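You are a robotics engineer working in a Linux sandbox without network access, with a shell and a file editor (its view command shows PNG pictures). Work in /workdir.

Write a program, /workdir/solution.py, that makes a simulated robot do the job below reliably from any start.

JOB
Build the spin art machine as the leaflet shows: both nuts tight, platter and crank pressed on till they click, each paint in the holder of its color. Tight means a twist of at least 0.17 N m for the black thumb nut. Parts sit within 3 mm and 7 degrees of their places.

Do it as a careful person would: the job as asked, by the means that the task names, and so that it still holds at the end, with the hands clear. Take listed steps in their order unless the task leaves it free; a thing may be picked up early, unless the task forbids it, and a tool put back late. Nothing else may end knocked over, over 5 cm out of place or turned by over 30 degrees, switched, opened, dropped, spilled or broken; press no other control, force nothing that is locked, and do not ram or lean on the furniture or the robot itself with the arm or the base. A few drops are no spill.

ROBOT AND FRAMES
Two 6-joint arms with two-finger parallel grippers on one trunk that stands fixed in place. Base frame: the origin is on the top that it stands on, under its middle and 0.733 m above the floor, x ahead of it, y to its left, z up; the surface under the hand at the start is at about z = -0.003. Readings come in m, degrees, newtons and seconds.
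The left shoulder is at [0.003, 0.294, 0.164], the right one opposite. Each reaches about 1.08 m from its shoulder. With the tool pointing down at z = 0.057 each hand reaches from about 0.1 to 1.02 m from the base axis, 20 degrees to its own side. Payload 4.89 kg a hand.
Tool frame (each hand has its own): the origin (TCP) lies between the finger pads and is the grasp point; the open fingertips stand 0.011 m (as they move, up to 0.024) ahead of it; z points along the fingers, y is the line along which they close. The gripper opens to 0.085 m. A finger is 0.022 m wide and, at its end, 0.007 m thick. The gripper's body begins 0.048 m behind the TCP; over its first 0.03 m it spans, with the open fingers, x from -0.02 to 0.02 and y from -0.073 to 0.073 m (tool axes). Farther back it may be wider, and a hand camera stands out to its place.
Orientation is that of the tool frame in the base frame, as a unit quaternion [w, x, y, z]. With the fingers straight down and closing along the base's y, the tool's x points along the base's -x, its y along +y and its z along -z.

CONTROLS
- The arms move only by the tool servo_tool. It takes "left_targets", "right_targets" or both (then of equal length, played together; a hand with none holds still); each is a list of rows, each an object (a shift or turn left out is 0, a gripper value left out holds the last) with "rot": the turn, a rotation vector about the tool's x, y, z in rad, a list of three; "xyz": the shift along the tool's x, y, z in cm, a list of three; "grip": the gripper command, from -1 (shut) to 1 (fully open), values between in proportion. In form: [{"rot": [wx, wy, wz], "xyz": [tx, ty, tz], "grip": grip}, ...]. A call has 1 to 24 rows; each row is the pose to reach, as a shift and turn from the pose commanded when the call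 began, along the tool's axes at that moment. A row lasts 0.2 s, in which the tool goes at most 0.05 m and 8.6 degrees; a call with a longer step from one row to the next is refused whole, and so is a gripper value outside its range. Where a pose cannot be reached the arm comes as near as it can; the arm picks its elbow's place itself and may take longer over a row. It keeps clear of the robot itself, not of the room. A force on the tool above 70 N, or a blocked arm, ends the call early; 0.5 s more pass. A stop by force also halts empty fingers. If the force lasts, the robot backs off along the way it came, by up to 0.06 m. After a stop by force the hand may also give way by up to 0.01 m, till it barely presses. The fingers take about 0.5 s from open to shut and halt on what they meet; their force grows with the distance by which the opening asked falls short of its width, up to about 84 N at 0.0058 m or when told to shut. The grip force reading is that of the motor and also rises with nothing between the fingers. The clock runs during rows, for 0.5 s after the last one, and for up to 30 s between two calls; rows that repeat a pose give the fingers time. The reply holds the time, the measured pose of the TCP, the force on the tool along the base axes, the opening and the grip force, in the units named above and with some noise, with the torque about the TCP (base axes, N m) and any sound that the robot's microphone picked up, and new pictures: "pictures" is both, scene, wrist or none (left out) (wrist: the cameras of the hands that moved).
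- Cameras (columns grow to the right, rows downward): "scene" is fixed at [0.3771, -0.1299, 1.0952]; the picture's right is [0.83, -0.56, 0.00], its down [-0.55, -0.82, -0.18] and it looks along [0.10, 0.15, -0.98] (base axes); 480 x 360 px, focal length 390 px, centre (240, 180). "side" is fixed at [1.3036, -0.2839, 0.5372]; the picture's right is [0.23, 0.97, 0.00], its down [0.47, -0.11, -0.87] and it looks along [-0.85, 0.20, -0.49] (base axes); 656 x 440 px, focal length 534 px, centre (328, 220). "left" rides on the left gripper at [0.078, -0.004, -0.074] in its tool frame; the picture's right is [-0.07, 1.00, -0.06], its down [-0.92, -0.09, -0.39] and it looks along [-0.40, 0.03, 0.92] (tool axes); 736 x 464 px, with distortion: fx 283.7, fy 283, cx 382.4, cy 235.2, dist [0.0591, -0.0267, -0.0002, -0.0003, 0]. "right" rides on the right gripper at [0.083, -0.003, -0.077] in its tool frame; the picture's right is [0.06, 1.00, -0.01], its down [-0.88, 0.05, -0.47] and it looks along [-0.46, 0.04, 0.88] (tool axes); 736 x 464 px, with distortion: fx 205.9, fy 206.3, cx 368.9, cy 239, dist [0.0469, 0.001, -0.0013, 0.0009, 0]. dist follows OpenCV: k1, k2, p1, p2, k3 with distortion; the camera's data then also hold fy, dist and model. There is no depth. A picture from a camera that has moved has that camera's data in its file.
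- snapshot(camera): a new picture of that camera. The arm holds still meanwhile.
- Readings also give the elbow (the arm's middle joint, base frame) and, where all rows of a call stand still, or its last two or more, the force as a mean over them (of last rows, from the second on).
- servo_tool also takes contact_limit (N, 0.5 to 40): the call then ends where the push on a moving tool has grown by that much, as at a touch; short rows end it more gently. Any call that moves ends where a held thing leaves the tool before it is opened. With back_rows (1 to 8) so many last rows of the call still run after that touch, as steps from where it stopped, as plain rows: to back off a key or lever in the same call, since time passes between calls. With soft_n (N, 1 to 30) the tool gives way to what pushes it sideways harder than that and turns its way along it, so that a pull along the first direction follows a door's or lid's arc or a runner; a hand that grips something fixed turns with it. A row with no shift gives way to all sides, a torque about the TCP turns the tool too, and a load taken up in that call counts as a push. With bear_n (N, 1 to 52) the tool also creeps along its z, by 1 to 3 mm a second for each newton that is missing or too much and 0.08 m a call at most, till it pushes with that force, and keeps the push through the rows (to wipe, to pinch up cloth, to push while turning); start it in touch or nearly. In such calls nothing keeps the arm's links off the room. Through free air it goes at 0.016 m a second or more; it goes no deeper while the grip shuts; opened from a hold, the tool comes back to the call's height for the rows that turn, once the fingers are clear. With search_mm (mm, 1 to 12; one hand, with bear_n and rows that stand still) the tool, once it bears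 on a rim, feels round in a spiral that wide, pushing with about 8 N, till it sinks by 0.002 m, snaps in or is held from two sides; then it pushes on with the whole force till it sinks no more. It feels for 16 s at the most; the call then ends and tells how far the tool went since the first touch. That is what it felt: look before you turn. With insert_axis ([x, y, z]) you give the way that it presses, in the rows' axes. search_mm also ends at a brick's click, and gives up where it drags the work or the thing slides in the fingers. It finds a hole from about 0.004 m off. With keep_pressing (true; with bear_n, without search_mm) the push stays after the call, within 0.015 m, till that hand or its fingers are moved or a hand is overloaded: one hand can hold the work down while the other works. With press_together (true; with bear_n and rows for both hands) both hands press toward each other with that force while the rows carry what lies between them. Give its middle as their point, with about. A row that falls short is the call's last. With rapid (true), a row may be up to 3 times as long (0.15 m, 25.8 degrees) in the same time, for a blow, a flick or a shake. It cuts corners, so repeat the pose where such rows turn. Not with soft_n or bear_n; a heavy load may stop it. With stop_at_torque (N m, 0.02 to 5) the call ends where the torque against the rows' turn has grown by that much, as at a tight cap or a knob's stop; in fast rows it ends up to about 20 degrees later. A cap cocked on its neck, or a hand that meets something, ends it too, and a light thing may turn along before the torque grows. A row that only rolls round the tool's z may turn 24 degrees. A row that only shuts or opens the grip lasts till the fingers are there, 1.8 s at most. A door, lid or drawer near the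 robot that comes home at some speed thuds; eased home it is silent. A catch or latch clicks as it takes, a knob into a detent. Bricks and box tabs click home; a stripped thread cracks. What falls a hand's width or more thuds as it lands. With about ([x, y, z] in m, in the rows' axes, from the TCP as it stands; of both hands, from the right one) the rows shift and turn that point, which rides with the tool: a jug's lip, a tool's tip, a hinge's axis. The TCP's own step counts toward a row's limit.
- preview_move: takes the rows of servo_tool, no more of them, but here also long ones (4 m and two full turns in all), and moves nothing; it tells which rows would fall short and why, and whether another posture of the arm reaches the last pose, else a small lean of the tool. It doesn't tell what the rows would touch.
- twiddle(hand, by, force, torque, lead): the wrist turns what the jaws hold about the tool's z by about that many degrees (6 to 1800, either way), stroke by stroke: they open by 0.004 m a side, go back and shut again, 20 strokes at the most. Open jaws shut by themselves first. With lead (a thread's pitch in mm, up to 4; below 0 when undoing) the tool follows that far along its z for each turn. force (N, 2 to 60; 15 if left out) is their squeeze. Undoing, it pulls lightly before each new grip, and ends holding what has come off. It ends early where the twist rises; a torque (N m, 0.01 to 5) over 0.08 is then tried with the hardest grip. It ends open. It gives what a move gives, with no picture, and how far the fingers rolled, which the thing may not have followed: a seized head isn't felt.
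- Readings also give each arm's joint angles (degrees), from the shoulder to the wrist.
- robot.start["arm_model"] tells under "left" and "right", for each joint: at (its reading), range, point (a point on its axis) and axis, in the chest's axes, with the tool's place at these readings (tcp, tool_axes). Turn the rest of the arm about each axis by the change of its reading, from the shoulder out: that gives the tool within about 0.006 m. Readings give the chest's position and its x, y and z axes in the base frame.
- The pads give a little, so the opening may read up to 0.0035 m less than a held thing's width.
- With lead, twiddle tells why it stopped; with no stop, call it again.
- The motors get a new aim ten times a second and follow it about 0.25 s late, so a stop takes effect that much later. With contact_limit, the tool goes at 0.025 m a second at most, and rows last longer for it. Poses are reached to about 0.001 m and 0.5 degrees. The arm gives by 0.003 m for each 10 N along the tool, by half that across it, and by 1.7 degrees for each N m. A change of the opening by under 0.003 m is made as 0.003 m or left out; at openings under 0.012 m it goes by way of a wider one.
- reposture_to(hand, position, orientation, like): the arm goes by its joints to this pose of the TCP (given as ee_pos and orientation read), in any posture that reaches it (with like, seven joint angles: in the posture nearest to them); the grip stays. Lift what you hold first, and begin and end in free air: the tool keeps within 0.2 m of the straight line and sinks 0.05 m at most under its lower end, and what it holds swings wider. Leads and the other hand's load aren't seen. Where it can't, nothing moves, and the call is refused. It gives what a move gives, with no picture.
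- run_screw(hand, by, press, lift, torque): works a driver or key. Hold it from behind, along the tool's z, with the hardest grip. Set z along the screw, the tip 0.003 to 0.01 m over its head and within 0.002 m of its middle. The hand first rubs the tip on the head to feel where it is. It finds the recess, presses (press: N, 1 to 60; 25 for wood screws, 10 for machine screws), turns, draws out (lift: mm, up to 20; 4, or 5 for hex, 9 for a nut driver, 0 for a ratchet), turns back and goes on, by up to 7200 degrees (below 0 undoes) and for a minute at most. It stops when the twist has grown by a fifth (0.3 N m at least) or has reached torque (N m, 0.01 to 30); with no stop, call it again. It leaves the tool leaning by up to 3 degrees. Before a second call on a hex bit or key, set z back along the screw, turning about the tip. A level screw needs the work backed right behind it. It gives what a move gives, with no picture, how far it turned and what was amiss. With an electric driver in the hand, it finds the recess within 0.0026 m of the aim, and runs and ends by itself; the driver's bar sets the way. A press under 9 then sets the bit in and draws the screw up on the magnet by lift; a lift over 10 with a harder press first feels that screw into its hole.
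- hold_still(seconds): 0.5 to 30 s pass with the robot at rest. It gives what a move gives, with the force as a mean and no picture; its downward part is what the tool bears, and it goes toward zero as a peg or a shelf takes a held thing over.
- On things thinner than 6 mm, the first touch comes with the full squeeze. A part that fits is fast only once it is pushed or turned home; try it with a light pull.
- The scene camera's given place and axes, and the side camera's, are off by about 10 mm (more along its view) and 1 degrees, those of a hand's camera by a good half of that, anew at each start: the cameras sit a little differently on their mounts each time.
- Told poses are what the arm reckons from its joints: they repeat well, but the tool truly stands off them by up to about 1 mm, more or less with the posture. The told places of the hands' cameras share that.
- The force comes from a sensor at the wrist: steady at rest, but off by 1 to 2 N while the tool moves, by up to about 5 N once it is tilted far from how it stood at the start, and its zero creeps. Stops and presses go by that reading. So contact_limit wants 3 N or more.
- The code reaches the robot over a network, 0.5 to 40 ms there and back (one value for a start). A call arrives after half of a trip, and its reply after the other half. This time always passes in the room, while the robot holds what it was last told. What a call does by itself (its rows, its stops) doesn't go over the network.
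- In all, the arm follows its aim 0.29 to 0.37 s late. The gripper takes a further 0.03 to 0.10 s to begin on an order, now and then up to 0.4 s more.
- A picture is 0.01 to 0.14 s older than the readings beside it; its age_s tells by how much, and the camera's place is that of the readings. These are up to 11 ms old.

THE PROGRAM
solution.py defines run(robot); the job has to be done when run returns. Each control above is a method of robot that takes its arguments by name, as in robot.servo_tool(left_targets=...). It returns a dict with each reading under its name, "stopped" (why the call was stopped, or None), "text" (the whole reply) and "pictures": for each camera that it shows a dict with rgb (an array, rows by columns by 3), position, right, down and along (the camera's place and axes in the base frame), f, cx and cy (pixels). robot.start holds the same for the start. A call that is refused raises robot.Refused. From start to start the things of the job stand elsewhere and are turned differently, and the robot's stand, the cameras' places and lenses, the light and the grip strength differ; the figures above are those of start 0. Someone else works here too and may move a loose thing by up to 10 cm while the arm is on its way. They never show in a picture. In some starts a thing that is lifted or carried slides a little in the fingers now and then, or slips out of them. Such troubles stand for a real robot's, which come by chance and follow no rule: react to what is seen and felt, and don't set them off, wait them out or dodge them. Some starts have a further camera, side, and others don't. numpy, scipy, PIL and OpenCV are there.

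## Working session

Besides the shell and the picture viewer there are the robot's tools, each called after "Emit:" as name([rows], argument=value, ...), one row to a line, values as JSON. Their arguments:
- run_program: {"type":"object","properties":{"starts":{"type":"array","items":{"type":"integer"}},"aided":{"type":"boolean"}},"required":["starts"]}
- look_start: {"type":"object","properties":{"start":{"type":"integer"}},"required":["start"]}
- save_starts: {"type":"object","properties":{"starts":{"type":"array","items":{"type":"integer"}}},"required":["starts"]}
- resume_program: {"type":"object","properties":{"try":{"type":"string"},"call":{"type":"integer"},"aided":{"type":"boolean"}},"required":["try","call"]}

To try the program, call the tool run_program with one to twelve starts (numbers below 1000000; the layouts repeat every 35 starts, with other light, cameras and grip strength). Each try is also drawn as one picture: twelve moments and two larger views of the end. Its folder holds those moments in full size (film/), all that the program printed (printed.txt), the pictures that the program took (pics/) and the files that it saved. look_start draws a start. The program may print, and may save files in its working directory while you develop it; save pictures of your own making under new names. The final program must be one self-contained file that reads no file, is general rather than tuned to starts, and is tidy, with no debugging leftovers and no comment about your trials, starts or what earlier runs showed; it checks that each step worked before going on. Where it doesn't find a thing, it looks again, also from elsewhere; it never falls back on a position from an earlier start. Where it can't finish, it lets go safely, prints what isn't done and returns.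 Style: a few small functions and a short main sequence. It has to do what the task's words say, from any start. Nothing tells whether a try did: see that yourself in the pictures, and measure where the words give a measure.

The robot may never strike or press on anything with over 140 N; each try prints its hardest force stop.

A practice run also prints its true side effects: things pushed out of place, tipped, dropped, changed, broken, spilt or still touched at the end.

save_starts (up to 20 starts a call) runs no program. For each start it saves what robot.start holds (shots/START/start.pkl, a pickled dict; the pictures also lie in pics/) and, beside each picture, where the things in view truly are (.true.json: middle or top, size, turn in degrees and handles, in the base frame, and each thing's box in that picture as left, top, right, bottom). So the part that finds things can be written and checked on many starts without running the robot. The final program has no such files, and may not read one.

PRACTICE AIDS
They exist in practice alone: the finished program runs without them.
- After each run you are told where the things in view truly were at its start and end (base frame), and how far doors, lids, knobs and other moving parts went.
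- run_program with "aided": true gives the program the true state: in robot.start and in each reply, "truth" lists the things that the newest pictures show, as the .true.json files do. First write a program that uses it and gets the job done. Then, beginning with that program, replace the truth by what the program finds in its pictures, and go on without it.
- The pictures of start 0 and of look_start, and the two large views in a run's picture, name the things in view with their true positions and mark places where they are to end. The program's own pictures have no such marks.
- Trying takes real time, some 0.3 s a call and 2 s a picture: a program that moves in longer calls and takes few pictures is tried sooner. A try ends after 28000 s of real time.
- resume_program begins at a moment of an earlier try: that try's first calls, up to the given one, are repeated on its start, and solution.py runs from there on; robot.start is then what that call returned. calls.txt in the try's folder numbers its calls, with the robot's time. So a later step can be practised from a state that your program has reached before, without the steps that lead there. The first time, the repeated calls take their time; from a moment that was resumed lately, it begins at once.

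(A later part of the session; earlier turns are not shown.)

```bash
cd /workdir/dev; cat src/c_vision.py
```

```text
# ---------------------------------------------------------------- seeing

CELL = 0.004
GROUND = np.stack(np.meshgrid(np.arange(-0.1, 1.1, CELL), np.arange(-0.75, 0.75, CELL), indexing="ij"), -1)
FREE = (0.01, 0.01, 0.01, 0.3, 0.3, 0.3)
UPRIGHT = (0.01, 0.01, 0.01, 0.0, 0.0, 0.2)
LEVEL = (0.02, 0.02, 0.0005, 0.0, 0.0, 0.2)


def sample(image, pixels):
    pixels = np.asarray(pixels, np.float32)
    values = cv2.remap(image, pixels.reshape(len(pixels), -1, 2), None, cv2.INTER_LINEAR)
    return values.reshape(pixels.shape[:-1] + image.shape[2:])


def grown(mask, pixels):
    return cv2.dilate(mask.astype(np.uint8), cv2.getStructuringElement(cv2.MORPH_ELLIPSE, (2 * pixels + 1,) * 2)) > 0


class View:
    """A picture of a hand camera. The arm's mount corrects the camera's told place."""

    def __init__(self, picture, arm, tool, gap):
        axes = np.c_[picture["right"], picture["down"], picture["along"]]
        self.arm, self.told = arm, pose(picture["position"], Rotation.from_matrix(axes).as_matrix())
        self.focal = np.array([picture["f"], picture.get("fy", picture["f"])])
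        self.centre, self.lens = np.array([picture["cx"], picture["cy"]]), picture.get("dist", np.zeros(5))
        self.rgb, self.hand = picture["rgb"], hand_model(tool, gap)
        self.clear = np.zeros(self.rgb.shape[:2], np.uint8)
        self.mask_hand()

    @property
    @lru_cache(4)
    def image(self):
        return cv2.GaussianBlur(self.rgb.astype(np.float32), (0, 0), 0.7)

    def mask_hand(self):
        fingers = self.silhouette(replace(self.hand, shape=self.hand.shape[:-3]))
        self.clear[3:-3, 3:-3] = ~grown(fingers, 7)[3:-3, 3:-3]

    @property
    def eye(self):
        return apply(self.told, self.arm.mount[:3])

    def project(self, points):
        local = apply(inverse(self.told @ nudge(self.arm.mount)), points)
        depth = np.maximum(local[..., 2], 0.005)
        x, y = local[..., 0] / depth, local[..., 1] / depth
        k1, k2, p1, p2, k3 = self.lens
        square = np.minimum(x * x + y * y, 1.2 * norm(self.centre / self.focal) ** 2)
        gain = 1 + square * (k1 + square * (k2 + square * k3)) + 2 * (p1 * y + p2 * x)
        return np.stack([x * gain + p2 * square, y * gain + p1 * square], -1) * self.focal + self.centre

    def silhouette(self, body):
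        mask = 0 * self.clear
        for piece in body.shape:
            points = body.to_world(surface((piece,), np.inf))
            points = points[apply(inverse(self.told), points)[:, 2] > 0.005]
            if len(points):
                cv2.fillConvexPoly(mask, cv2.convexHull((16 * self.project(points)).astype(np.int32)), 1, shift=4)
        return mask > 0

    def without(self, bodies):
        """The same picture with these bodies masked out."""
        view = copy(self)
        view.clear = self.clear * ~grown(sum(map(self.silhouette, bodies), 0 * self.clear), 3)
        return view

    def shows(self, points):
        return sample(self.clear, self.project(points)) > 0


def ground_map(views, images, z):
    """The images seen from above at the heights z, as a mean over the views; NaN where none shows."""
    points = at_height(GROUND, z)
    total = sum(sample(np.dstack([image * view.clear, view.clear]), view.project(points))
                for view, image in zip(views, images))
    return total[..., 0] / np.where(total[..., 1] > 0.5, total[..., 1], np.nan)


def scan(views, feature, body, near, yaws, least=0.2):
    """Slides and turns a flat body from the origin to where the feature steps up most across its outline."""
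    plate, images = body.shape[0], [feature(view) for view in views]
    rings = [body.to_world(at_height(replace(plate, r=by).outline()[0][::2], plate.z1)) for by in (-22, -9, 7, 18)]
    levels, level = np.unique(np.round(np.array(rings)[..., 2], 2), return_inverse=True)
    maps = np.array([ground_map(views, images, z) for z in levels])
    places = GROUND[norm(GROUND - near[:2], axis=-1) < 0.22][::2]
    scores = []
    for yaw in yaws:
        cells = np.rint((places[:, None, None] + apply(turn(Z, yaw), rings)[..., :2] - GROUND[0, 0]) / CELL)
        i, j = np.moveaxis(cells.astype(int).clip(0, np.array(GROUND.shape[:2]) - 1), -1, 0)
        values = maps[level.reshape(4, -1), i, j]
        scores.append(np.nan_to_num(np.tanh(4 * (values[:, :2] - values[:, 2:]))).mean((1, 2)))
    yaw, place = np.unravel_index(np.argmax(scores), np.shape(scores))
    if np.max(scores) < least:
        raise Trouble(f"the {body.name} is not in sight")
    return body.at(shift(*places[place]) @ turn(Z, yaws[yaw]) @ body.frame)


def visible_edges(view, body, most=2000):
    """The body's edge points that are in sight, with their pixels and the edges' normals there."""
    points, along = (values[::1 + len(values) // most] for values in body.edges(view.eye))
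    world = body.to_world(points)
    pixels = view.project(world)
    normals = unit(view.project(body.to_world(points + 0.3 * along)) - pixels)[:, ::-1] * (1, -1)
    seen = view.shows(world) & ~body.hides(world, view.eye)
    return points[seen], pixels[seen], normals[seen]


def find_edges(view, body, reach):
    """For each edge point in sight: the point, the nearest clear edge in the picture, its normal and its strength."""
    points, pixels, normals = visible_edges(view, body)
    if not len(points):
        return points, pixels, normals, np.zeros(0)
    steps = np.arange(-reach - 1, reach + 1.1, 0.5)
    colours = np.sqrt(sample(view.image, pixels[:, None] + normals[:, None] * steps[:, None]) + 10)
    slope, steps = norm(colours[:, 2:] - colours[:, :-2], axis=-1), steps[2:-2]
    before, at, after = slope[:, :-2], slope[:, 1:-1], slope[:, 2:]
    peaks = at * (at > before) * (at >= after)
    best = np.arange(len(points)), (peaks * np.exp(-1.4 * (steps / reach) ** 2)).argmax(1)
    offsets = steps[best[1]] + (0.25 * (before - after) / np.minimum(before - 2 * at + after, -1e-6))[best].clip(-1, 1)
    strength = ramp(peaks[best] - 1.5 * slope.min(1), 0.1, 0.55)
    return points, pixels + normals * offsets[:, None], normals, strength


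def misses(body, views, edges):
    return np.concatenate([((view.project(body.to_world(points)) - pixels) * normals).sum(1)
                           for view, (points, pixels, normals, _) in zip(views, edges)])


def improve(errors, guess, weights, tolerance):
    """One robust Gauss-Newton step, with a unit pull of each unknown toward zero."""
    now = errors(guess)
    slopes = np.array([(errors(guess + 1e-3 * e) - now) / 1e-3 for e in np.eye(len(guess))]).T
    step = 0 * guess
    for _ in range(6):
        trusted = slopes.T * weights / (1 + ((now + slopes @ step) / tolerance) ** 2)
        step = -np.linalg.solve(trusted @ slopes + np.eye(len(guess)), trusted @ now + guess)
    return guess + step


def fit(body, views, reaches=(5, 4, 3, 2, 2), slack=FREE, about=None):
    """Moves the body onto its edges. The slack says how far its pose may go, then its scale and the camera's mount."""
    arm, slack = views[0].arm, np.r_[slack, np.zeros(13 - len(slack))]
    mount, spread, about = arm.mount, np.diag(slack)[:, slack > 0], body.frame if about is None else about

    def varied(unknowns):
        change = spread @ unknowns
        arm.mount = mount + change[7:]
        frame = about @ nudge(change[:6]) @ inverse(about) @ body.frame
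        return replace(body, frame=frame, scale=body.scale * (1 + change[6]))

    guess = np.zeros(spread.shape[1])
    for reach in reaches:
        edges = [find_edges(view, varied(guess), reach) for view in views]
        weights = np.concatenate([edge[3] for edge in edges])
        guess = improve(lambda unknowns: misses(varied(unknowns), views, edges), guess, weights, reach / 4)
    return varied(guess)


def support(body, views):
    """The share of the body's edges that the pictures show."""
    shares = []
    for view in views:
        edges = find_edges(view, body, 2)
        shares.append(edges[3] @ np.exp(-misses(body, [view], [edges]) ** 2) / (len(edges[3]) + 3))
    return np.mean(shares)


def ramp(values, low, high):
    return ((values - low) / (high - low)).clip(0, 1)


@dataclass(frozen=True)
class Colour:
    """A hue with its tolerance, and ramps of saturation and of brightness against the grey board."""
    hue: float
    tolerance: float
    saturation: tuple
    brightness: tuple = (0.1, 0.3)

    def __call__(self, view):
        balanced = (view.image / view.arm.grey * (0.94, 0.97, 1.04)).astype(np.float32)
        hue, saturation, brightness = cv2.split(cv2.cvtColor(balanced, cv2.COLOR_RGB2HSV))
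        likeness = ramp(abs(wrap(hue - self.hue)), self.tolerance, self.tolerance / 2)
        return likeness * ramp(saturation, *self.saturation) * ramp(brightness, *self.brightness)


def edge_maps(view, blur):
    """How clear an edge runs across each of eight directions, at each pixel."""
    dy, dx = np.gradient(np.sqrt(view.image + 10), axis=(0, 1))
    xx, xy, yy = (dx * dx).sum(2), (dx * dy).sum(2), (dy * dy).sum(2)
    maps = np.array([c * c * xx + 2 * c * s * xy + s * s * yy for c, s in circle(np.arange(8) * np.pi / 8).tolist()])
    maps = (maps / (maps.max(0) + 1e-6)) ** 3 * ramp(np.sqrt(maps.max(0)), 0.12, 0.7) * view.clear
    return np.array([cv2.GaussianBlur(m - 0.5 * maps.mean(0), (0, 0), blur) for m in maps])


def colouring(body, views, tints):
    """The mean tint within the body's outline and round it, and the share of the body that is in sight."""
    plain = replace(body, shape=tuple(p for p in body.shape if not p.coloured))
    inside, outside, in_sight = [[0]], [[0]], [[0]]
    for view, tint in zip(views, tints):
        shown = view.silhouette(body)
        inside.append(tint[shown & ~view.silhouette(plain) & (view.clear > 0)])
        outside.append(tint[grown(shown, 7) & ~grown(shown, 1) & (view.clear > 0)])
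        in_sight.append(view.clear[shown])
    return [np.concatenate(values).mean() for values in (inside, outside, in_sight)]


def presence(body, views, colour):
    """Near 1 where the body has its edges and its colour."""
    return support(body, views) * ramp(colouring(body, views, map(colour, views))[0], 0, 0.4)


def rating(body, views, tints):
    """Near 1 where the body is in full sight with its edges and its colour, and that colour ends with it."""
    inside, outside, in_sight = colouring(body, views, tints)
    stands_out = ramp(inside, 0, 0.62) * ramp(inside - outside, 0, 0.25) * (1 - 0.3 * outside)
    return support(body, views) * stands_out * ramp(in_sight, 0.1, 0.6)


def patches(views, tints, z, size, allowed):
    """Where the colour stands out from its surroundings, the clearest place first."""
    seen = np.nan_to_num(ground_map(views, tints, z))
    contrast = cv2.GaussianBlur(seen, (0, 0), 0.25 * size / CELL) - cv2.GaussianBlur(seen, (0, 0), 0.6 * size / CELL)
    peaks = (contrast >= cv2.dilate(contrast, np.ones((9, 9)))) & (contrast > 0.03) & allowed
    return at_height(GROUND, z)[peaks][np.argsort(-contrast[peaks])]


class Finder:
    """Finds how a part lies at a spot: level first, then turned any way, each tried at all places near the spot."""

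    def __init__(self, body, colour, spot, levels, views, ground):
        self.body, self.spot, self.views, self.ground = body, spot, views, ground
        offsets = np.arange(-20, 21, 2) * MM
        places = np.array(list(itertools.product(offsets, offsets, levels - spot[2])))
        self.places = places[norm(places[:, :2], axis=1) <= offsets[-1]]
        self.afloat = abs(self.clearance(spot + self.places)) > 0.003
        self.tints = [colour(view) * view.clear for view in views]
        self.cues = [np.r_[edge_maps(view, view.focal[0] * MM / norm(view.eye - spot)), [tint]]
                     for view, tint in zip(views, self.tints)]

    def probe(self, view, cues, points, layers):
        """The mean of the cues at these points, for each of the places."""
        pixels = view.project(points[:, None] + MM * np.eye(4, 3)).transpose(2, 0, 1)
        pixels[..., :3] = (pixels[..., :3] - pixels[..., 3:]) / MM
        columns, rows = (np.float32(pixels) @ np.float32(at_height(self.places, 1).T) + 0.5).astype(np.int32)
        rows += np.int32(np.reshape(layers, (-1, 1)) * cues.shape[1])
        return cues.take(rows * cues.shape[2] + columns, mode="clip").sum(0) / (len(points) + 3)

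    def clearance(self, points):
        return np.min([solid.distance(points) for solid in self.ground], 0)

    def place(self, rotation, score=0.0):
        """The best match of the part turned this way."""
        body = self.body.at(rotation)
        body = body.at(pose(self.spot - np.r_[body.middle[:2], body.points()[:, 2].min()]) @ rotation)
        core = replace(body, shape=tuple(replace(p, r=p.r - 2, teeth=0, bore=0) for p in body.shape if p.coloured))
        core = core.points(12)
        for view, cues in zip(self.views, self.cues):
            points, _, normals = visible_edges(view, body, most=120)
            layers = np.rint(np.arctan2(normals[:, 1], normals[:, 0]) * 8 / np.pi).astype(int) % 8
            score = score + self.probe(view, cues, body.to_world(points), layers)
            score = score + 0.2 * self.probe(view, cues, core[::1 + len(core) // 25], 8)
        return score.max(), body.at(pose(self.places[score.argmax()]) @ body.frame)

    def rate(self, body):
        """The rating, less for a part that floats or sinks in, and for a disc that hides its hub under itself."""
        resting = np.interp(self.clearance(body.points()).min() / MM, (-12, -3, 5, 15), (0.3, 1, 1, 0.7))
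        face_down = body.shape[0].r > 30 and tilt(body.frame) > 120
        return rating(body, self.views, self.tints) * resting * (0.7 if face_down else 1)

    def polish(self, body, slack):
        body = fit(body, self.views, (4, 3, 3, 2, 2), slack)
        if self.body.shape[0].teeth:
            spun = [body.at(body.frame @ turn(Z, yaw)) for yaw in range(0, 180, 2)]
            body = fit(max(spun, key=lambda b: support(b, self.views[:2])), self.views, (3, 2, 2), slack)
        return self.rate(body), body

    def level(self, flip):
        matches = [self.place(turn(Z, yaw) @ turn(X, flip), -1.0 * self.afloat) for yaw in range(0, 360, 15)]
        return self.polish(top(matches)[0][1], LEVEL)

    def any_way(self, level, effort):
        random = np.random.default_rng(effort)
        families = [[turn(apply(turn(Z, yaw), X), 5) @ level.frame for yaw in range(0, 360, 30)]]
        families += [[turn(Z, yaw) @ turn(X, tip) for yaw in range(0, 360, 15)]
                     for tip in (15, 90, -90, 115, -115, 135, 152)[:7 if effort else 3]]
        families += [[pose(rotation=r) for r in Rotation.random(60, random).as_matrix()] for _ in range(3 * effort)]
        leaders = []
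        for turns in families:
            matches = top([self.place(rotation) for rotation in turns], 3)
            for spread in (0.25, 0.18, 0.1) if effort else ():
                turns = [body.frame @ nudge(np.r_[0, 0, 0, random.normal(0, spread, 3)]) for _, body in matches * 4]
                matches = top(matches + [self.place(rotation) for rotation in turns], 3)
            leaders.append(matches[0])
        best = top([self.polish(body, FREE) for _, body in top(leaders, 5 if effort else 2)])[0]
        for yaw in (180, 90, 180) if effort else ():
            swung = self.place(turn(Z, yaw) @ pose(rotation=best[1].frame[:3, :3]))[1]
            best = top([best, self.polish(swung, FREE)])[0]
        for jolt in random.normal(0, [0.001] * 3 + [0.12] * 3, (5 * effort, 6)):
            jolted = best[1].at(turned_about(best[1].frame, nudge(jolt), best[1].middle))
            best = top([best, self.polish(jolted, FREE)])[0]
        main = self.body.shape[0]
        end_for_end = best[1].at(best[1].frame @ shift(z=(main.z0 + main.z1) * self.body.scale) @ turn(X, 180))
        return top([best, self.polish(end_for_end, FREE)])[0]

    def best(self, effort):
        level = top([self.level(flip) for flip in (0, 180)[:1 + effort]])[0]
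        if level[0] > 0.55:
            return level
        other = self.any_way(level[1], effort)
        log('   up %.2f any %.2f t%.0f' % (level[0], other[0], tilt(other[1].frame)))  #D
        return level if level[0] + 0.4 * max(0, level[0] - 0.2) > other[0] else other
```

```bash
cd /workdir/dev; cat src/b_arm.py; cat src/a_geom.py
```

```text
# ---------------------------------------------------------------- arms

DOWN = turn(Y, 180)
WIDE = 0.085
ROLL_LIMIT = 170
UPPER_ARM, FOREARM, SIDE_OFFSET, WRIST_LINK, HAND_LENGTH = 0.425, 0.392, 0.134, 0.1, 0.242
CAMERA, CAMERA_ROOM = (0.09, 0, -0.11), 0.09
LINK_RADII = np.repeat([0.065, 0.069, 0.06, 0.046, 0.045, 0.045], 16)
FINGER = (0, 38, 22, 7.4), (8, 40, 22, 14), (39, 70, 39, 32)  # mm from and to behind the tip, width, thickness
PALM = (Prism(0, -95, -46, hx=20, hy=68), Prism(43, -300, -67), Prism(0, -118, -82, x=-45, hx=15, hy=22),
        Prism(0, -115, -63, x=75, hx=37, hy=25))


def tip_reach(gap):
    """How far the fingertips stand ahead of the TCP."""
    return np.sqrt(0.05715 ** 2 - (gap / 2 - 0.006) ** 2) - 0.03315


def hand_model(tool, gap):
    gap = round(float(gap), 3)
    half, tip = gap / 2 / MM, tip_reach(gap) / MM
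    fingers = tuple(Prism(0, tip - back, tip - front, y=side * (half + thick / 2), hx=wide / 2, hy=thick / 2)
                    for front, back, wide, thick in FINGER for side in (-1, 1))
    return Body("hand", fingers + PALM, tool, margin=0.04)


class Arm:
    """One arm: its readings, its reach and its moves. The load is the held part, in the tool's frame."""

    def __init__(self, robot, side):
        self.robot, self.side, self.reply = robot, side, robot.start
        self.sign = -1 if side == "left" else 1
        self.hub = np.add(robot.start["arm_model"][side]["point"][0], robot.start["chest position"])
        self.posture = self.read("joint angles").tolist()
        self.mount, self.grey = np.zeros(6), np.full(3, 90.0)
        self.load, self.rest, self.clicks, self.dead_ends = None, self.tool, 0, []

    def read(self, name):
        return np.array(self.reply[f"{self.side}_{name}"], float)

    @property
    def tool(self):
        return pose(self.read("ee_pos"), Rotation.from_quat(np.roll(self.read("orientation"), -1)).as_matrix())

    @property
    def gap(self):
        return float(self.read("finger_gap"))

    @property
    def held(self):
        return self.load.at(self.tool @ self.load.frame)

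    @property
    def grips(self):
        return self.gap > 0.0015 and self.read("gripper_force") > 5

    def directions(self, position, pointing):
        """The way the arm faces, its inner side and the way of its wrist link."""
        wrist = position - HAND_LENGTH * pointing - self.hub
        aside = np.arcsin(min(1.0, SIDE_OFFSET / norm(wrist[:2])))
        ahead = np.r_[circle(np.arctan2(wrist[1], wrist[0]) - self.sign * aside), 0]
        inward = self.sign * np.cross(Z, ahead)
        return ahead, inward, -self.sign * unit(np.cross(inward, pointing))

    def roll(self, tool):
        link = self.directions(tool[:3, 3], tool[:3, 2])[2]
        return -heading(-link @ tool[:3, :3])

    def rolled(self, position, pointing, roll):
        """The tool's pose with the last joint at this angle."""
        back = -self.directions(position, pointing)[2]
        return pose(position, np.c_[back, np.cross(pointing, back), pointing]) @ turn(Z, roll)

    def links(self, tool):
        """Points along the arm's links, and a strain that grows from zero as the pose gets out of reach."""
        ahead, inward, link = self.directions(tool[:3, 3], tool[:3, 2])
        wrist, offset = tool[:3, 3] - HAND_LENGTH * tool[:3, 2] - self.hub, SIDE_OFFSET * inward
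        end = wrist - WRIST_LINK * link - offset
        span, upright = np.clip(norm(end), 0.14, 0.81), np.array([ahead, Z])
        rise = np.arctan2(end[2], end @ ahead)
        rise += np.arccos((UPPER_ARM ** 2 + span ** 2 - FOREARM ** 2) / (2 * UPPER_ARM * span))
        elbow = UPPER_ARM * circle(rise) @ upright
        bend = heading(upright @ link) - heading(upright @ (end - elbow))
        strain = max(0, 10 * abs(norm(end) - span), 0.19 - norm(wrist[:2]), (abs(inward @ tool[:3, 2]) - 0.85) / 2,
                     (bend - 174) / 100, (abs(self.roll(tool)) - ROLL_LIMIT) / 100,
                     (-self.sign * heading(ahead) - 50) / 200)
        starts = [0 * offset, 1.03 * offset, elbow + offset, elbow, end - 0.2 * offset, end + offset - 0.035 * link]
        ends = [1.18 * offset, elbow + offset, elbow, end + 0.07 * (end - elbow), end + offset, wrist]
        return self.hub + np.linspace(starts, ends, 16, axis=1).reshape(-1, 3), strain

    def envelope(self, tool):
        """The room that the arm takes while its hand points down and rolls at this place."""
        links = zip(self.links(tool)[0][::4] / MM, LINK_RADII[::4] / MM)
        x, y, z = tool[:3, 3] / MM
        ends = Prism(70, z, z + 300, x, y), Prism(115, z + 55, z + 125, x, y), Prism(80, 0, 230, *self.hub[:2] / MM)
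        return Body("arm", ends + tuple(Prism(r, z - r, z + r, x, y) for (x, y, z), r in links), margin=0.03)

    def stops_near(self, tool):
        """How often the arm has been stopped within some 10 cm and 40 degrees of this pose."""
        return sum(norm((end - tool) * (1, 1, 1, 10)) < 1 for end in self.dead_ends)

    def crowding(self, tool, obstacles, gap=None, extra=0.0, with_load=False):
        """By how many mm in all the arm at this pose comes within the obstacles' margins."""
        links, total = self.links(tool)
        if total > 0.05:
            return 10 * total / MM
        hand = hand_model(tool, self.gap if gap is None else gap).points(14)
        own = np.r_[links[:32:3], [self.hub - 0.07 * Z, self.hub - 0.13 * Z]]
        total += max(0.0, 0.115 - norm(hand[::7, None] - own, axis=2).min())
        total += max(0.0, 0.16 - norm(links[64::3, None] - own, axis=2).min())
        total += max(0.0, CAMERA_ROOM - norm(links[48:80] - apply(tool, CAMERA), axis=1).min())
        total += 0.01 * self.stops_near(tool)
        carried = [apply(tool, self.load.points(14))] if with_load and self.load else []
        points = np.concatenate([links, hand, *carried])
        radii = np.r_[LINK_RADII, np.full(len(points) - len(links), extra)]
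        return (total + sum(body.intrusion(points, radii) for body in obstacles)) / MM

    def between(self, start, goal, step=0.04, step_turn=8.0):
        """Poses that lead from start to goal, round the shoulder and without taking the wrist past its stops."""
        def polar(tool):
            wrist = apply(tool, -HAND_LENGTH * Z) - self.hub
            return norm(wrist[:2]), np.arctan2(wrist[1], wrist[0]), tool[2, 3], self.roll(tool), *tool[:3, 2]

        def posed(radius, bearing, z, roll, *pointing):
            pointing = unit(np.array(pointing))
            flat = radius * circle(bearing) + (self.hub + HAND_LENGTH * pointing)[:2]
            return self.rolled(np.r_[flat, z], pointing, roll)

        count = 1
        while True:
            path = [posed(*values) for values in np.linspace(polar(start), polar(goal), count + 1)]
            excess = max(max(norm((b - a)[:3, 3]) / step, angle_between(a, b) / step_turn)
                         for a, b in zip(path, path[1:]))
            if excess <= 1 or count > 100:
                return path[1:]
            count = 1 + int(count * excess)

    def send(self, rows, **options):
        """Plays rows. Tells whether a stop that was asked for ended them."""
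        self.reply = self.robot.servo_tool(**{f"{self.side}_targets": rows}, **options)
        self.clicks += any(sound in str(self.reply.get("heard")) for sound in ("snap", "click"))
        stop = self.reply["stopped"] or ""
        if "left the tool" in stop:
            raise Trouble(f"something slipped out of the {self.side} hand")
        if "out of reach" in self.reply["text"] or "blocked" in stop or (stop and not options):
            self.dead_ends.append(self.tool)
            raise Trouble(f"the {self.side} arm was stopped: {stop or 'out of reach'}")
        return bool(stop)

    def follow(self, path, gap=None, **options):
        grip = {} if gap is None else {"grip": float(np.clip(2 * gap / WIDE - 1, -1, 1))}
        for first in range(0, len(path), 22):
            steps = [inverse(self.tool) @ p for p in path[first:first + 22]]
            if self.send([{"xyz": (100 * s[:3, 3]).tolist(), "rot": rotvec(s).tolist(), **grip} for s in steps],
                         **options):
                return True
        return False

    def move(self, goal, gap=None, step=0.04, **options):
        return self.follow(self.between(self.tool, goal, step) + [goal] * 2, gap, **options)

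    def spin(self, roll, step=22.0, sink=0.0, **options):
        """Rolls the tool about its own axis till the last joint is at this angle."""
        by = roll - self.roll(self.tool)
        shares = [*np.linspace(0, 1, 2 + int(abs(by) / step))[1:], 1.0, 1.0]
        return self.send([{"rot": [0, 0, float(np.radians(by) * s)], "xyz": [0, 0, float(100 * sink * s)]}
                          for s in shares], **options)

    def set_gap(self, gap):
        self.send([{"grip": float(np.clip(2 * gap / WIDE - 1, -1, 1))}] * 2)

    def travel(self, goal, obstacles, gap=None):
        """Goes up, across and down to the goal, as low as is safe, and if need be by way of its rest."""
        def crowding(route):
            path = route[:1] + [p for leg in zip(route, route[1:]) for p in self.between(*leg, 0.025, 20)]
            return sum(self.crowding(p, obstacles, max(self.gap, gap or 0), 0.015, True) for p in path)

        start, routes = self.tool, []
        for z in np.arange(min(start[2, 3], goal[2, 3]), 0.58, 0.025):
            rise, drop = (shift(z=max(0, z - p[2, 3])) @ p for p in (start, goal))
            routes += [(10 * z, [rise, drop]), (10 * z + 30, [rise, self.rest, drop])]
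        rise, *across = cheapest(routes, crowding)[1]
        if rise[2, 3] > start[2, 3] + MM:
            self.move(rise)
        for stop in across:
            self.move(stop, gap)
        if across[-1][2, 3] > goal[2, 3] + MM:
            self.move(goal)

    def unfold(self):
        """Goes to rest by the joints, from a posture that no straight move gets out of."""
        turned = np.roll(Rotation.from_matrix(self.rest[:3, :3]).as_quat(), 1)
        self.reply = self.robot.reposture_to(hand=self.side, position=self.rest[:3, 3].tolist(),
                                             orientation=turned.tolist(), like=self.posture)

    def look(self):
        return View(self.robot.snapshot(camera=self.side)["pictures"][self.side], self, self.tool, self.gap)
"""Builds the spin art machine: gears, bridge, nuts, splash guard, platter, crank and paints.

Every part is a small solid model. The hand cameras are calibrated on the machine's base, parts are found by colour
and fitted to their edges in several pictures, and each step is checked by sight and touch before the next one.
Lengths are in m and angles in degrees unless a name or comment says otherwise. Poses are 4 x 4 matrices.
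"""
import itertools
from contextlib import suppress
from copy import copy
from dataclasses import dataclass, field, replace
from functools import cached_property, lru_cache

import cv2
import numpy as np
from scipy.spatial.transform import Rotation

MM = 0.001
X, Y, Z = np.eye(3)
norm, inverse = np.linalg.norm, np.linalg.inv


class Trouble(Exception):
    """A step did not work."""


class Hopeless(Exception):
    """A step is not worth another try."""


# ---------------------------------------------------------------- poses

def pose(position=(0, 0, 0), rotation=np.eye(3)):
    result = np.eye(4)
    result[:3, :3], result[:3, 3] = rotation, position
    return result


def shift(x=0.0, y=0.0, z=0.0):
    return pose((x, y, z))


def nudge(six):
    """The pose for a shift and a rotation vector."""
    return pose(six[:3], cv2.Rodrigues(np.array(six[3:6], float))[0])


def turn(axis, degrees):
    return nudge(np.r_[0, 0, 0, np.radians(degrees) * np.asarray(axis)])


def apply(frame, points):
    return np.asarray(points) @ frame[:3, :3].T + frame[:3, 3]


def rotvec(frame):
    return Rotation.from_matrix(frame[:3, :3]).as_rotvec()


def unit(vectors):
    return vectors / np.maximum(norm(vectors, axis=-1, keepdims=True), 1e-12)


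def heading(vector):
    return np.degrees(np.arctan2(vector[1], vector[0]))


def wrap(angle, period=360.0):
    return (angle + period / 2) % period - period / 2


def tilt(frame):
    return np.degrees(np.arccos(np.clip(frame[2, 2], -1, 1)))


def angle_between(one, other):
    return np.degrees(norm(rotvec(inverse(one) @ other)))


def turned_about(frame, rotation, point):
    return pose(point) @ rotation @ pose(-np.asarray(point)) @ frame


def circle(angles):
    return np.stack([np.cos(angles), np.sin(angles)], -1)


def at_height(points, z):
    return np.concatenate([points, np.broadcast_to(z, points.shape[:-1])[..., None]], -1)


def top(rated, count=1):
    return sorted(rated, key=lambda pair: -pair[0])[:count]


def cheapest(priced, surcharge):
    """The lowest total and its choice among (price, choice) pairs; the surcharge is reckoned only while it matters."""
    best = np.inf, None
    for price, choice in sorted(priced, key=lambda pair: pair[0]):
        if price >= best[0]:
            break
        best = min(best, (price + surcharge(choice), choice), key=lambda pair: pair[0])
    return best


# ---------------------------------------------------------------- solid models

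TOOTH_DEPTH, TOOTH_FOOT, TOOTH_TIP = 6.3, 2.7, 1.4


@dataclass(frozen=True)
class Prism:
    """An upright piece of a model, in mm: a rounded box, cylinder, tube or toothed wheel, or a flat ring mark."""
    r: float
    z0: float
    z1: float
    x: float = 0.0
    y: float = 0.0
    hx: float = 0.0
    hy: float = 0.0
    bore: float = 0.0
    teeth: int = 0
    coloured: bool = True

    @lru_cache(None)
    def outline(self):
        """Points round the cross-section, and the outline's direction at each."""
        if self.teeth:
            points, along = self.tooth_outline()
        elif self.hx:
            sides = circle(np.arange(4) * np.pi / 2)
            along = np.repeat(sides[:, ::-1], 16, 0)
            points = np.repeat(sides, 16, 0) * (self.hx + self.r, self.hy + self.r)
            points += along * np.tile(np.linspace(-0.95, 0.95, 16), 4)[:, None] * (self.hx, self.hy)
        else:
            out = circle(np.linspace(0, 2 * np.pi, 12 if self.r < 5 else 32 if self.r < 25 else 72, endpoint=False))
            points, along = out * self.r, out[:, ::-1] * (-1, 1)
        if self.bore:
            out = circle(np.linspace(0, 2 * np.pi, 16 if self.bore < 5 else 32, endpoint=False))
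            points, along = np.r_[points, out * self.bore], np.r_[along, out[:, ::-1] * (-1, 1)]
        return points + (self.x, self.y), along

    def tooth_outline(self):
        foot, tip = complex(self.r - TOOTH_DEPTH, TOOTH_FOOT), complex(self.r, TOOTH_TIP)
        flank = foot + (tip - foot) * np.array([0.4, 0.7])
        spin = np.exp(2j * np.pi * np.arange(self.teeth) / self.teeth)[:, None]
        points = (spin * np.r_[flank, flank.conj(), self.r]).ravel()
        along = (spin * np.r_[[tip - foot] * 2, [(tip - foot).conjugate()] * 2, 1j]).ravel()
        return np.c_[points.real, points.imag], unit(np.c_[along.real, along.imag])

    def edges(self, eye):
        """Points on the rims and on the contour seen from the eye, with their directions."""
        flat, along = self.outline()
        levels = [self.z1] if self.z0 == self.z1 else [self.z0, self.z1]
        if self.teeth:
            levels = [self.z1 if eye[2] > self.z0 else self.z0]
        points, directions = [at_height(flat, z) for z in levels], [at_height(along, 0)] * len(levels)
        offset = eye[:2] - (self.x, self.y)
        if not (self.hx or self.teeth) and self.z1 - self.z0 > 5.5 and norm(offset) > self.r:
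            spread = np.arccos(self.r / norm(offset))
            sides = circle(np.arctan2(offset[1], offset[0]) + np.array([-spread, spread])) * self.r + (self.x, self.y)
            for share in np.linspace(0.15, 0.85, 8 if self.z1 - self.z0 > 12.5 else 3):
                points.append(at_height(sides, self.z0 + share * (self.z1 - self.z0)))
                directions.append([Z, Z])
        return np.concatenate(points), np.concatenate(directions)

    def distance(self, points):
        """Signed distance of points from the surface."""
        dx, dy = abs(points[..., 0] - self.x) - self.hx, abs(points[..., 1] - self.y) - self.hy
        radial = np.hypot(np.maximum(dx, 0), np.maximum(dy, 0)) + np.minimum(np.maximum(dx, dy), 0)
        across = np.maximum(radial - self.r, self.bore - radial) if self.bore else radial - self.r
        along = np.maximum(self.z0 - points[..., 2], points[..., 2] - self.z1)
        return np.hypot(np.maximum(across, 0), np.maximum(along, 0)) + np.minimum(np.maximum(across, along), 0)

    def hides(self, points, eye):
        """Which of the points this piece covers, seen from the eye."""
        half = np.array([self.hx + self.r, self.hy + self.r, (self.z1 - self.z0) / 2])
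        middle = np.array([self.x, self.y, (self.z0 + self.z1) / 2])
        rays = eye - points + 1e-9
        a, b = (middle - half - points) / rays, (middle + half - points) / rays
        enter, leave = np.minimum(a, b).max(1).clip(0, 1), np.maximum(a, b).min(1).clip(0, 1)
        hit = leave > enter
        if hit.any():
            steps = np.linspace(enter[hit], leave[hit], 30 if self.bore else 12)[..., None]
            hit[hit] = self.distance(points[hit] + steps * rays[hit]).min(0) < -0.15
        return hit


@lru_cache(None)
def surface(shape, spacing):
    """Points on a model's sides, in rings at most so many mm apart."""
    return np.concatenate([at_height(p.outline()[0][::2], z) for p in shape
                           for z in np.linspace(p.z0, p.z1, 2 + int((p.z1 - p.z0) / spacing))])


@dataclass(eq=False)
class Body:
    """A model at a pose. Its scale takes the model's mm to m; the arms keep its margin away from it."""
    name: str
    shape: tuple
    frame: np.ndarray = field(default_factory=pose)
    scale: float = MM
    margin: float = 0.004

    @property
    def position(self):
        return self.frame[:3, 3]

    @cached_property
    def bounds(self):
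        points = self.points()
        return np.array([points.min(0), points.max(0)])

    @property
    def middle(self):
        return self.bounds.mean(0)

    def point(self, x=0.0, y=0.0, z=0.0):
        return self.to_world(np.array([x, y, z]))

    def to_world(self, points):
        return apply(self.frame, points * self.scale)

    def to_model(self, points):
        return apply(inverse(self.frame), points) / self.scale

    def at(self, frame):
        return replace(self, frame=frame)

    def points(self, spacing=np.inf):
        return self.to_world(surface(self.shape, spacing))

    def distance(self, points):
        local = self.to_model(points)
        return np.min([p.distance(local) for p in self.shape], 0) * self.scale

    def intrusion(self, points, radii):
        """How far balls at these points come within the margin."""
        near = (abs(points - self.middle) - 0.55 * np.ptp(self.bounds, axis=0)).max(1) < radii + self.margin
        return max(0.0, (self.margin + radii[near] - self.distance(points[near])).max()) if near.any() else 0.0

    def hides(self, points, eye):
        local, eye = self.to_model(points), self.to_model(eye)
        return np.any([p.hides(local, eye) for p in self.shape if p.z1 > p.z0], 0)

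    def edges(self, eye):
        """Edge points and directions in the model's own frame."""
        points, directions = zip(*[p.edges(self.to_model(eye)) for p in self.shape])
        return np.concatenate(points), np.concatenate(directions)
```

```bash
cd /workdir/dev; cat build.py prelude.py rv.py t35.py t36.py ov.py; ls /workdir/runs | tail -40
```

```text
import glob,sys,re
o=dict(a.split('=',1) for a in sys.argv[1:] if '=' in a)
s='\n\n\n'.join(open(f).read().strip('\n') for f in sorted(glob.glob('/workdir/dev/src/*.py')))+'\n'
if 'final' in sys.argv:
    L=[]
    for l in s.split('\n'):
        if l.endswith('#D'): continue
        if l.endswith('  #U'): l=l[4:-4]
        L.append(re.sub(r'^(\s+)c, ',r'\1_, ',l))
    s='\n'.join(L)
else:
    s+='\n\n'+open('/workdir/dev/prelude.py').read()+'STOP = %r\nSTATE = %s\n'%(o.get('stop'),open(o['state']).read() if 'state' in o else None)
    s+='DROPS = %s\n'%o.get('drops',0)
    import tr
    s+='ONLY = %r\n'%{tuple(tr.start(n)['left_ee_pos'][:2]):v for n,v in eval(o.get('only','{}')).items()}
compile(s,'s','exec');open(o.get('out','/workdir/solution.py'),'w').write(s);print(s.count('\n'),'lines')
import pickle, time, base64, traceback
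DEV = dict(robot=None, n=0, t=0, calls=0, truth={})
def log(*a, view=None, bodies=(), save=None):
    tag = ''
    if view is not None:
        DEV['n'] += 1; tag = ' [o%03d]' % DEV['n']; k = 1.5
        im = cv2.resize(np.clip(view.image * 1.4, 0, 255).astype('u1'), None, fx=k, fy=k, interpolation=cv2.INTER_CUBIC)
        for b in bodies:
            for u in (visible_edges(view, b)[1] + .5) * k - .5: cv2.circle(im, (int(u[0] * 4), int(u[1] * 4)), 4, (255, 0, 255) if 'purple' not in b.name else (0, 255, 0), -1, shift=2)
        cv2.imwrite('o%03d.jpg' % DEV['n'], im[..., ::-1])
    if save:
        b, todo = save; pk = lambda o: (o.frame.tolist(), float(o.scale))
        st = dict(todo=todo, base=pk(b.base), board=pk(b.board), leaflet=pk(b.leaflet), leaflet_home=pk(b.leaflet_home), seats=b.seats, loose={k: pk(v) for k, v in b.loose.items()}, fitted={k: pk(v) for k, v in b.fitted.items()}, arms=[(x.mount.tolist(), x.grey.tolist(), x.rest.tolist()) for x in b.arms])
        open('state%d.txt' % DEV['calls'], 'w').write(repr(st))
        if todo[0] == STOP: raise SystemExit
    with open('log.txt', 'a') as f: f.write('%4d %4.0f %s%s\n' % (DEV['calls'], DEV['t'], ' '.join(map(str, a)), tag))
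def maybe_drop(f, k, kw):
    if not DROPS or k != 'servo_tool' or len(kw) > 1: return
    key = list(kw)[0]; a = [a for a in DEV['bench'].arms if a.side in key][0]; rows = kw[key]
    if not a.load or 'xyz' not in rows[0]: return
    rng = DEV.setdefault('rng', np.random.default_rng(int(abs(a.hub[0] * 1e5) + abs(a.mount[0]) * 1e8))); B = DEV.setdefault('budget', {}); n = a.load.name
    if n not in B: B[n] = int(rng.uniform(10, 42)) if rng.random() < DROPS else 10 ** 6
    if B[n] >= len(rows): B[n] -= len(rows); return
    i, B[n] = B[n], 10 ** 6; at = a.tool @ nudge(np.r_[np.array(rows[i]['xyz']) / 100, rows[i]['rot']]) @ a.load.frame
    log('DROP', n, at[:3, 3].round(3), 'height %.0f' % ((at[2, 3] - DEV['bench'].board.position[2]) / MM), 'in base', DEV['bench'].base.to_model(at[:3, 3]).round())
    q = dict(f(**{key: rows[:i] + [dict(r, grip=2 * (a.gap + 0.008) / WIDE - 1) for r in rows[i:i + 2]]})); q['stopped'] = 'left the tool'
    return q
class Spy:
    def __init__(s, r): s.r = r
    def __getattr__(s, k):
        f = getattr(s.r, k)
        if k in ('start', 'Refused'): return f
        def g(**kw):
            q = maybe_drop(f, k, kw) or f(**kw); DEV['calls'] += 1; DEV['t'] = q.get('time_s') or DEV['t']
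            if k == 'snapshot':
                a = [a for a in DEV['bench'].arms if a.side == kw['camera']][0]
                open('shots.txt', 'a').write(repr((DEV['calls'], a.tool.tolist(), a.gap, a.load and (a.load.name, a.load.frame.tolist()), DEV['bench'].base.frame.tolist())) + '\n')
            for l in q['text'].split('\n'):
                if 'out of reach' in l or 'hardest press' in l and l != DEV.get('press'): log('    TEXT', l)
                if 'hardest press' in l: DEV['press'] = l
            if DEV['calls'] > 1400: raise SystemExit
            if q.get('heard'): log('    heard', q['heard'])
            for t in q.get('truth') or []:
                if not any(w in t['name'] for w in 'gear nut guard crank platter dropper base leaflet board'.split()): continue
                key = (t['name'], tuple(t['centre']), t.get('tilt'), t.get('yaw'))
                if key not in DEV['truth']:
                    DEV['truth'][key] = 1; log('        T', *key)
            return q
        return g
def hook(robot, b, todo):
    global persist
    DEV['bench'] = b
    for a in b.arms: a.robot = Spy(robot)
    for (x, y), names in ONLY.items():
        if norm(np.array(robot.start['left_ee_pos'][:2]) - (x, y)) < 1e-3:
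            persist(b, Bench.get_to_know); todo[:] = []
            for name in names:
                arm, _ = persist(b, pick, name); set_down(b, arm)
    if DROPS:
        old = persist
        def persist(bench, step, *a):
            try: return old(bench, step, *a)
            except Hopeless as h:
                log('GAVE UP', a[:1], h); print('GAVE UP', a[:1], h); bench.tried_holds = []
                if step is not assemble: raise
                old(bench, back_off)
    if STATE:
        st = STATE; todo[:] = st['todo']; b.seats = st['seats']
        for k in 'base', 'board', 'leaflet', 'leaflet_home': setattr(b, k, replace(getattr(b, k), frame=np.array(st[k][0]), scale=st[k][1]))
        if st['leaflet'] == st['leaflet_home']: b.leaflet = b.leaflet_home
        for k in 'loose', 'fitted': setattr(b, k, {n: Body(n, PARTS[n].shape, np.array(v[0]), v[1]) for n, v in st[k].items()})
        for a, v in zip(b.arms, st['arms']): a.mount, a.grey, a.rest = map(np.array, v)
from off import *
import json,os
def rdir(run,n): return '/workdir/runs/%03d_start%d/'%(run,n)
def cam(j): return pose(j['position'],Rotation.from_matrix(np.c_[j['right'],j['down'],j['along']]).as_matrix())
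def rbench(run,n,call):
    d=rdir(run,n);k=max(c for c in [int(f[5:-4]) for f in os.listdir(d) if f.startswith('state')] if c<=call)
    class R: start=tr.start(n%35)
    b=Bench(R);st=eval(open(d+'state%d.txt'%k).read())
    b.seats=st['seats']
    for k in 'base','board','leaflet','leaflet_home': setattr(b,k,replace(getattr(b,k),frame=np.array(st[k][0]),scale=st[k][1]))
    for k in 'loose','fitted': setattr(b,k,{m:Body(m,PARTS[m].shape,np.array(v[0]),v[1]) for m,v in st[k].items()})
    for a,v in zip(b.arms,st['arms']):
        a.cam=inverse(a.tool)@cam(json.load(open(d+'pics/000_%s.json'%a.side)))
        a.mount,a.grey,a.rest=map(np.array,v)
    b.dir=d
    b.shots={}
    b.pic=dict(zip([int(l.split()[0]) for l in open(d+'calls.txt') if 'snapshot' in l],sorted([f[:-4] for f in os.listdir(d+'pics') if f.endswith('png') and f[:4]!='000_'],key=lambda f:int(f.split('_')[0]))))
    if os.path.exists(d+'shots.txt'): b.shots={q[0]:q[1:] for q in map(eval,open(d+'shots.txt'))}
    return b
def rview(b,call,gap=WIDE):
    f=b.pic[call];a=[a for a in b.arms if a.side in f][0]
    j=json.load(open(b.dir+'pics/'+f+'.json'));j['rgb']=cv2.imread(b.dir+'pics/'+f+'.png')[...,::-1].copy()
    tool=cam(j)@inverse(a.cam)
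    if call in b.shots: tool,gap=np.array(b.shots[call][0]),b.shots[call][1]
    v=View(j,a,tool,gap);v.rgb=j['rgb'];v.tool=tool;v.gap=gap;return v
from rv import *
import re
for n,name in (122,'platter'),(127,'platter'),(112,'green gear'):
    L=open(rdir(18,n)+'log.txt').read().split('\n')
    i0=[i for i,l in enumerate(L) if 'DROP '+name in l][0]
    calls=[int(l.split()[0]) for l in L[i0:] if 'grasp '+name in l][:2]
    print([l[10:] for l in L[i0:i0+9] if ' T ' in l and name.split()[0] in l])
    for c in calls:
        b=rbench(18,n,c);b.base=b.base.at(np.array(b.shots[c][3]));b.loose.pop(name,None);DBG.clear()
        V=[rview(b,k) for k in sorted(b.pic) if k<=c][-3:]
        b.seek(name,V,b.seat(name)[:3,3],0.15,1);print(n,c,DBG)
from rv import *
for d in sorted(glob.glob('/workdir/runs/01[78]_start*'))[int(sys.argv[1])::2]:
    run,n=int(d.split('/')[-1][:3]),int(d.split('start')[1]);name=None;out=[]
    for l in open(d+'/log.txt'):
        if '=====' in l: name=l.split('===== ')[1].strip()
        if ' confirm ' in l:
            c=int(l.split()[0]);b=rbench(run,n,c+40);b.base=b.base.at(np.array(b.shots[c][3]))
            yaw=heading(b.fitted[name].frame[:3,0]) if name in b.fitted else 0
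            b.fitted.pop(name,None)
            V=[rview(b,k) for k in [k for k in sorted(b.pic) if k<=c][-2:]]
            ideal=Body(name,PARTS[name].shape,b.seat(name),b.base.scale)
            b.track_base([v.without([ideal]) for v in V])
            ideal=ideal.at(shift(z=PARTS[name].stands_off*MM)@b.seat(name)@turn(Z,yaw));r=[]
            for z in 0,0.008:
                f=fit(ideal.at(shift(z=z)@ideal.frame),V,slack=(0.01,0.01,0.01,0,0,0.2))
                r+=[presence(f,V,PARTS[name].colour),(f.position-ideal.position)[2]/MM]
            if r[3]>3 and r[2]>r[0]-0.1 or r[0]<.35 or r[1]>2.3: print(run,n,c,name,'%.2f %.1f | %.2f %.1f'%tuple(r),l[20:].strip())
import sys,cv2,numpy as np
# ov.py run:start:n[:cx,cy,r] ...
ims=[]
for a in sys.argv[1:]:
    p=a.split(':');im=cv2.imread('/workdir/runs/%s_start%s/o%03d.jpg'%(p[0].zfill(3),p[1],int(p[2])))
    if len(p)>3:
        cx,cy,r=map(int,p[3].split(','));im=cv2.getRectSubPix(im,(int(2*r*1.586),2*r),(cx,cy))
    im=cv2.resize(im,(552,348),interpolation=cv2.INTER_AREA);cv2.putText(im,a,(4,14),0,0.45,(0,255,255),1);ims.append(im[...,::-1])
from vw import grid
grid(ims,cols=3 if len(ims)>4 else 2)
016_start76
016_start81
016_start82
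016_start95
016_start96
017_start105
017_start106
017_start107
017_start108
017_start110
017_start114
017_start118
017_start124
017_start135
017_start137
017_start138
018_start109
018_start111
018_start112
018_start113
018_start115
018_start120
018_start121
018_start122
018_start123
018_start125
018_start127
018_start129
019_start116
019_start119
019_start126
019_start128
019_start130
019_start131
019_start132
019_start133
019_start134
019_start136
019_start139
019_start152
```

```bash
cd /workdir/runs; cp -r /workdir/dev/src /workdir/dev/src_bak5; grep -n "DROP\|TROUBLE\|GAVE\|=====" 019_start128/log.txt | cut -c1-150 | head -60; grep -v "seek\|  up " 019_start128/log.txt | awk '/===== first nut/{f=1} f{print; if(++n>60) exit}' | cut -c1-170
```

```text
77:  90  123 ===== purple gear
100: 115  201 ===== green gear
110: 130  233 DROP green gear [ 0.466 -0.009  0.108] height 105 in base [37.  1. 94.]
113: 131  236 TROUBLE something slipped out of the right hand
143: 177  314 ===== orange gear
154: 191  348 DROP orange gear [ 0.572 -0.24   0.096] height 94 in base [281. 105.  82.]
157: 192  350 TROUBLE something slipped out of the right hand
171: 215  381 TROUBLE something slipped out of the right hand
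203: 254  442 ===== bridge
214: 271  480 DROP bridge [0.466 0.028 0.098] height 96 in base [ 0.  0. 84.]
216: 272  482 TROUBLE something slipped out of the left hand
563: 563 1064 GAVE UP ('bridge',) the bridge is not to be found
564: 563 1064 ===== first nut
614: 591 1188 TROUBLE the first nut does not go down on its seat
615: 591 1188 DROP first nut [0.458 0.147 0.127] height 124 in base [-125.   -4.  114.]
739: 685 1472 TROUBLE the first nut does not go down on its seat
786: 719 1620 TROUBLE the first nut does not go down on its seat
834: 752 1757 TROUBLE the first nut does not go down on its seat
888: 786 1903 TROUBLE the first nut does not go down on its seat
940: 819 2040 TROUBLE the first nut does not go down on its seat
958: 842 2092 TROUBLE something slipped out of the right hand
1016: 900 2270 TROUBLE the first nut does not go down on its seat
1063: 932 2406 TROUBLE the first nut does not go down on its seat
1119: 965 2545 TROUBLE the first nut does not go down on its seat
1120: 965 2545 GAVE UP ('first nut',) too many mishaps
1126: 970 2561 ===== second nut
1135: 985 2592 DROP second nut [ 0.567 -0.159  0.207] height 204 in base [198. 101. 198.]
1138: 986 2593 TROUBLE something slipped out of the right hand
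1198:1033 2741 TROUBLE the second nut does not go down on its seat
1257:1076 2894 TROUBLE the second nut does not go down on its seat
1316:1120 3045 TROUBLE the second nut does not go down on its seat
1371:1164 3200 TROUBLE the second nut does not go down on its seat
1429:1208 3353 TROUBLE the second nut does not go down on its seat
1445:1227 3391 TROUBLE something slipped out of the right hand
1499:1270 3535 TROUBLE the second nut does not go down on its seat
1555:1313 3688 TROUBLE the second nut does not go down on its seat
1614:1358 3845 TROUBLE the second nut does not go down on its seat
1615:1358 3845 GAVE UP ('second nut',) too many mishaps
1621:1363 3860 ===== splash guard
1674:1400 3977 ===== crank
 563 1064 ===== first nut
 563 1064 inspect [0.501 0.483 0.003] left cost 4 dist 0.10 [-0. -0. -1.]
 571 1080 grasp first nut at [ 0.5018  0.4825 -0.0096] tilt 0 left cost 5.9 pitch 0 tooltilt 0 gripz 2.5 crowd 0.0 leaf 0
 573 1084   before grasp 0.70 [-0.2  0.3  0. ] [o030]
 574 1087   short by -0.1 None
 575 1088   gap 24.3 of 23.7 37.2 [0.3 0.1 0.6]
 576 1090         T black thumb nut (0.502, 0.483, 0.028) 0 120.0
 577 1093         T black thumb nut (0.463, 0.159, 0.102) 0 76.0
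 578 1093   base moved [ 0.3 -0.7 -0.2] 0.06 deg sup 0.58 [o031]
 578 1093   load 0.44 gap 24.3 36.8 [o032]
 578 1093   slid? 0.59 [-2.5  0.2  3.3] aside 0.3 tip 1.1
 579 1095         T purple gear (0.467, -0.026, 0.046) 0 99.0
 579 1095         T gear bridge (0.47, 0.027, 0.07) 37 -89.0
 579 1095         T black thumb nut (0.462, 0.158, 0.092) 0 76.0
 580 1095   load 0.47 gap 24.3 36.3 [o033]
 580 1095   slid? 0.60 [-1.2  0.4  1.6] aside 0.4 tip 1.3
 580 1095   base moved [-0.1  0.1 -0.2] 0.01 deg sup 0.60 [o034]
 581 1096         T orange gear (0.465, 0.079, 0.047) 2 22.0
 581 1096         T gear bridge (0.47, 0.026, 0.073) 0 -91.0
 581 1096         T black thumb nut (0.463, 0.158, 0.086) 0 76.0
 582 1098         T black thumb nut (0.464, 0.158, 0.086) 0 76.0
 582 1098   lowered to 20.7 [ 0.6 -0.2  1.8] off [ 1.6 -0.7]
 583 1115         T orange gear (0.465, 0.079, 0.047) 1 22.0
 583 1115         T gear bridge (0.47, 0.026, 0.073) 1 -91.0
 583 1115         T black thumb nut (0.46, 0.157, 0.086) 0 75.0
 583 1115   felt to 20.5 None off [-2.  -1.1]
 584 1116         T gear bridge (0.47, 0.026, 0.072) 0 -91.0
 584 1116         T black thumb nut (0.461, 0.157, 0.086) 0 76.0
 584 1116   lowered to 20.6 [ 0.4 -0.5  1.1] off [-1.9 -1. ]
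 585 1133         T orange gear (0.465, 0.079, 0.046) 0 22.0
 585 1133         T gear bridge (0.469, 0.026, 0.073) 0 -91.0
 585 1133         T black thumb nut (0.712, -0.289, 0.01) 0 -158.0
 585 1133         T black thumb nut (0.46, 0.155, 0.086) 0 75.0
 585 1133   felt to 20.2 None off [-1.9 -3.7]
 586 1134         T black thumb nut (0.46, 0.155, 0.086) 0 76.0
 586 1134   lowered to 20.4 [0.6 0.3 0.4] off [-2.1 -3.6]
 587 1152         T gear bridge (0.469, 0.026, 0.072) 0 -91.0
 587 1152         T black thumb nut (0.459, 0.152, 0.086) 0 75.0
 587 1152   felt to 20.2 None off [-3.2 -6.1]
 588 1153         T gear bridge (0.469, 0.026, 0.073) 1 -91.0
 588 1153         T black thumb nut (0.459, 0.152, 0.086) 1 76.0
 588 1153   lowered to 20.2 [ 0.3 -0.1  0.7] off [-3.3 -6.3]
 589 1170         T spin art base (0.447, 0.026, 0.035) 0 -89.0
 589 1170         T black thumb nut (0.458, 0.149, 0.086) 1 75.0
 589 1170   felt to 20.0 None off [-3.7 -8.9]
 590 1171         T black thumb nut (0.458, 0.149, 0.086) 1 76.0
 590 1171   lowered to 20.0 [ 0.  -0.1  0.8] off [-3.9 -9.1]
 591 1188         T black thumb nut (0.458, 0.147, 0.086) 1 76.0
 591 1188   felt to 20.0 None off [ -3.8 -11.7]
 591 1188 TROUBLE the first nut does not go down on its seat
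 591 1188 DROP first nut [0.458 0.147 0.127] height 124 in base [-125.   -4.  114.]
 592 1192         T orange gear (0.465, 0.079, 0.046) 1 22.0
 592 1192         T gear bridge (0.47, 0.026, 0.07) 20 -90.0
 592 1192         T black thumb nut (0.609, 0.151, 0.014) 90 85.0
 592 1192 set down first nut [0.638 0.045 0.003] cost 0.1 tilt 0 tooltilt 0
 594 1201   at -0.7 [-0.3  0.3  0.6]
 596 1205 inspect [0.638 0.045 0.003] left cost 7 dist 0.10 [-0. -0. -1.]
 603 1212 inspect [ 0.556 -0.001  0.003] right cost 6 dist 0.30 [-0. -0. -1.]
 614 1242 inspect [ 0.561 -0.301  0.003] right cost 5 dist 0.30 [-0. -0. -1.]
 623 1252 inspect [0.55  0.299 0.003] left cost 5 dist 0.30 [-0. -0. -1.]
 633 1268 inspect [0.605 0.159 0.003] left cost 6 dist 0.11 [-0. -0. -1.]
```

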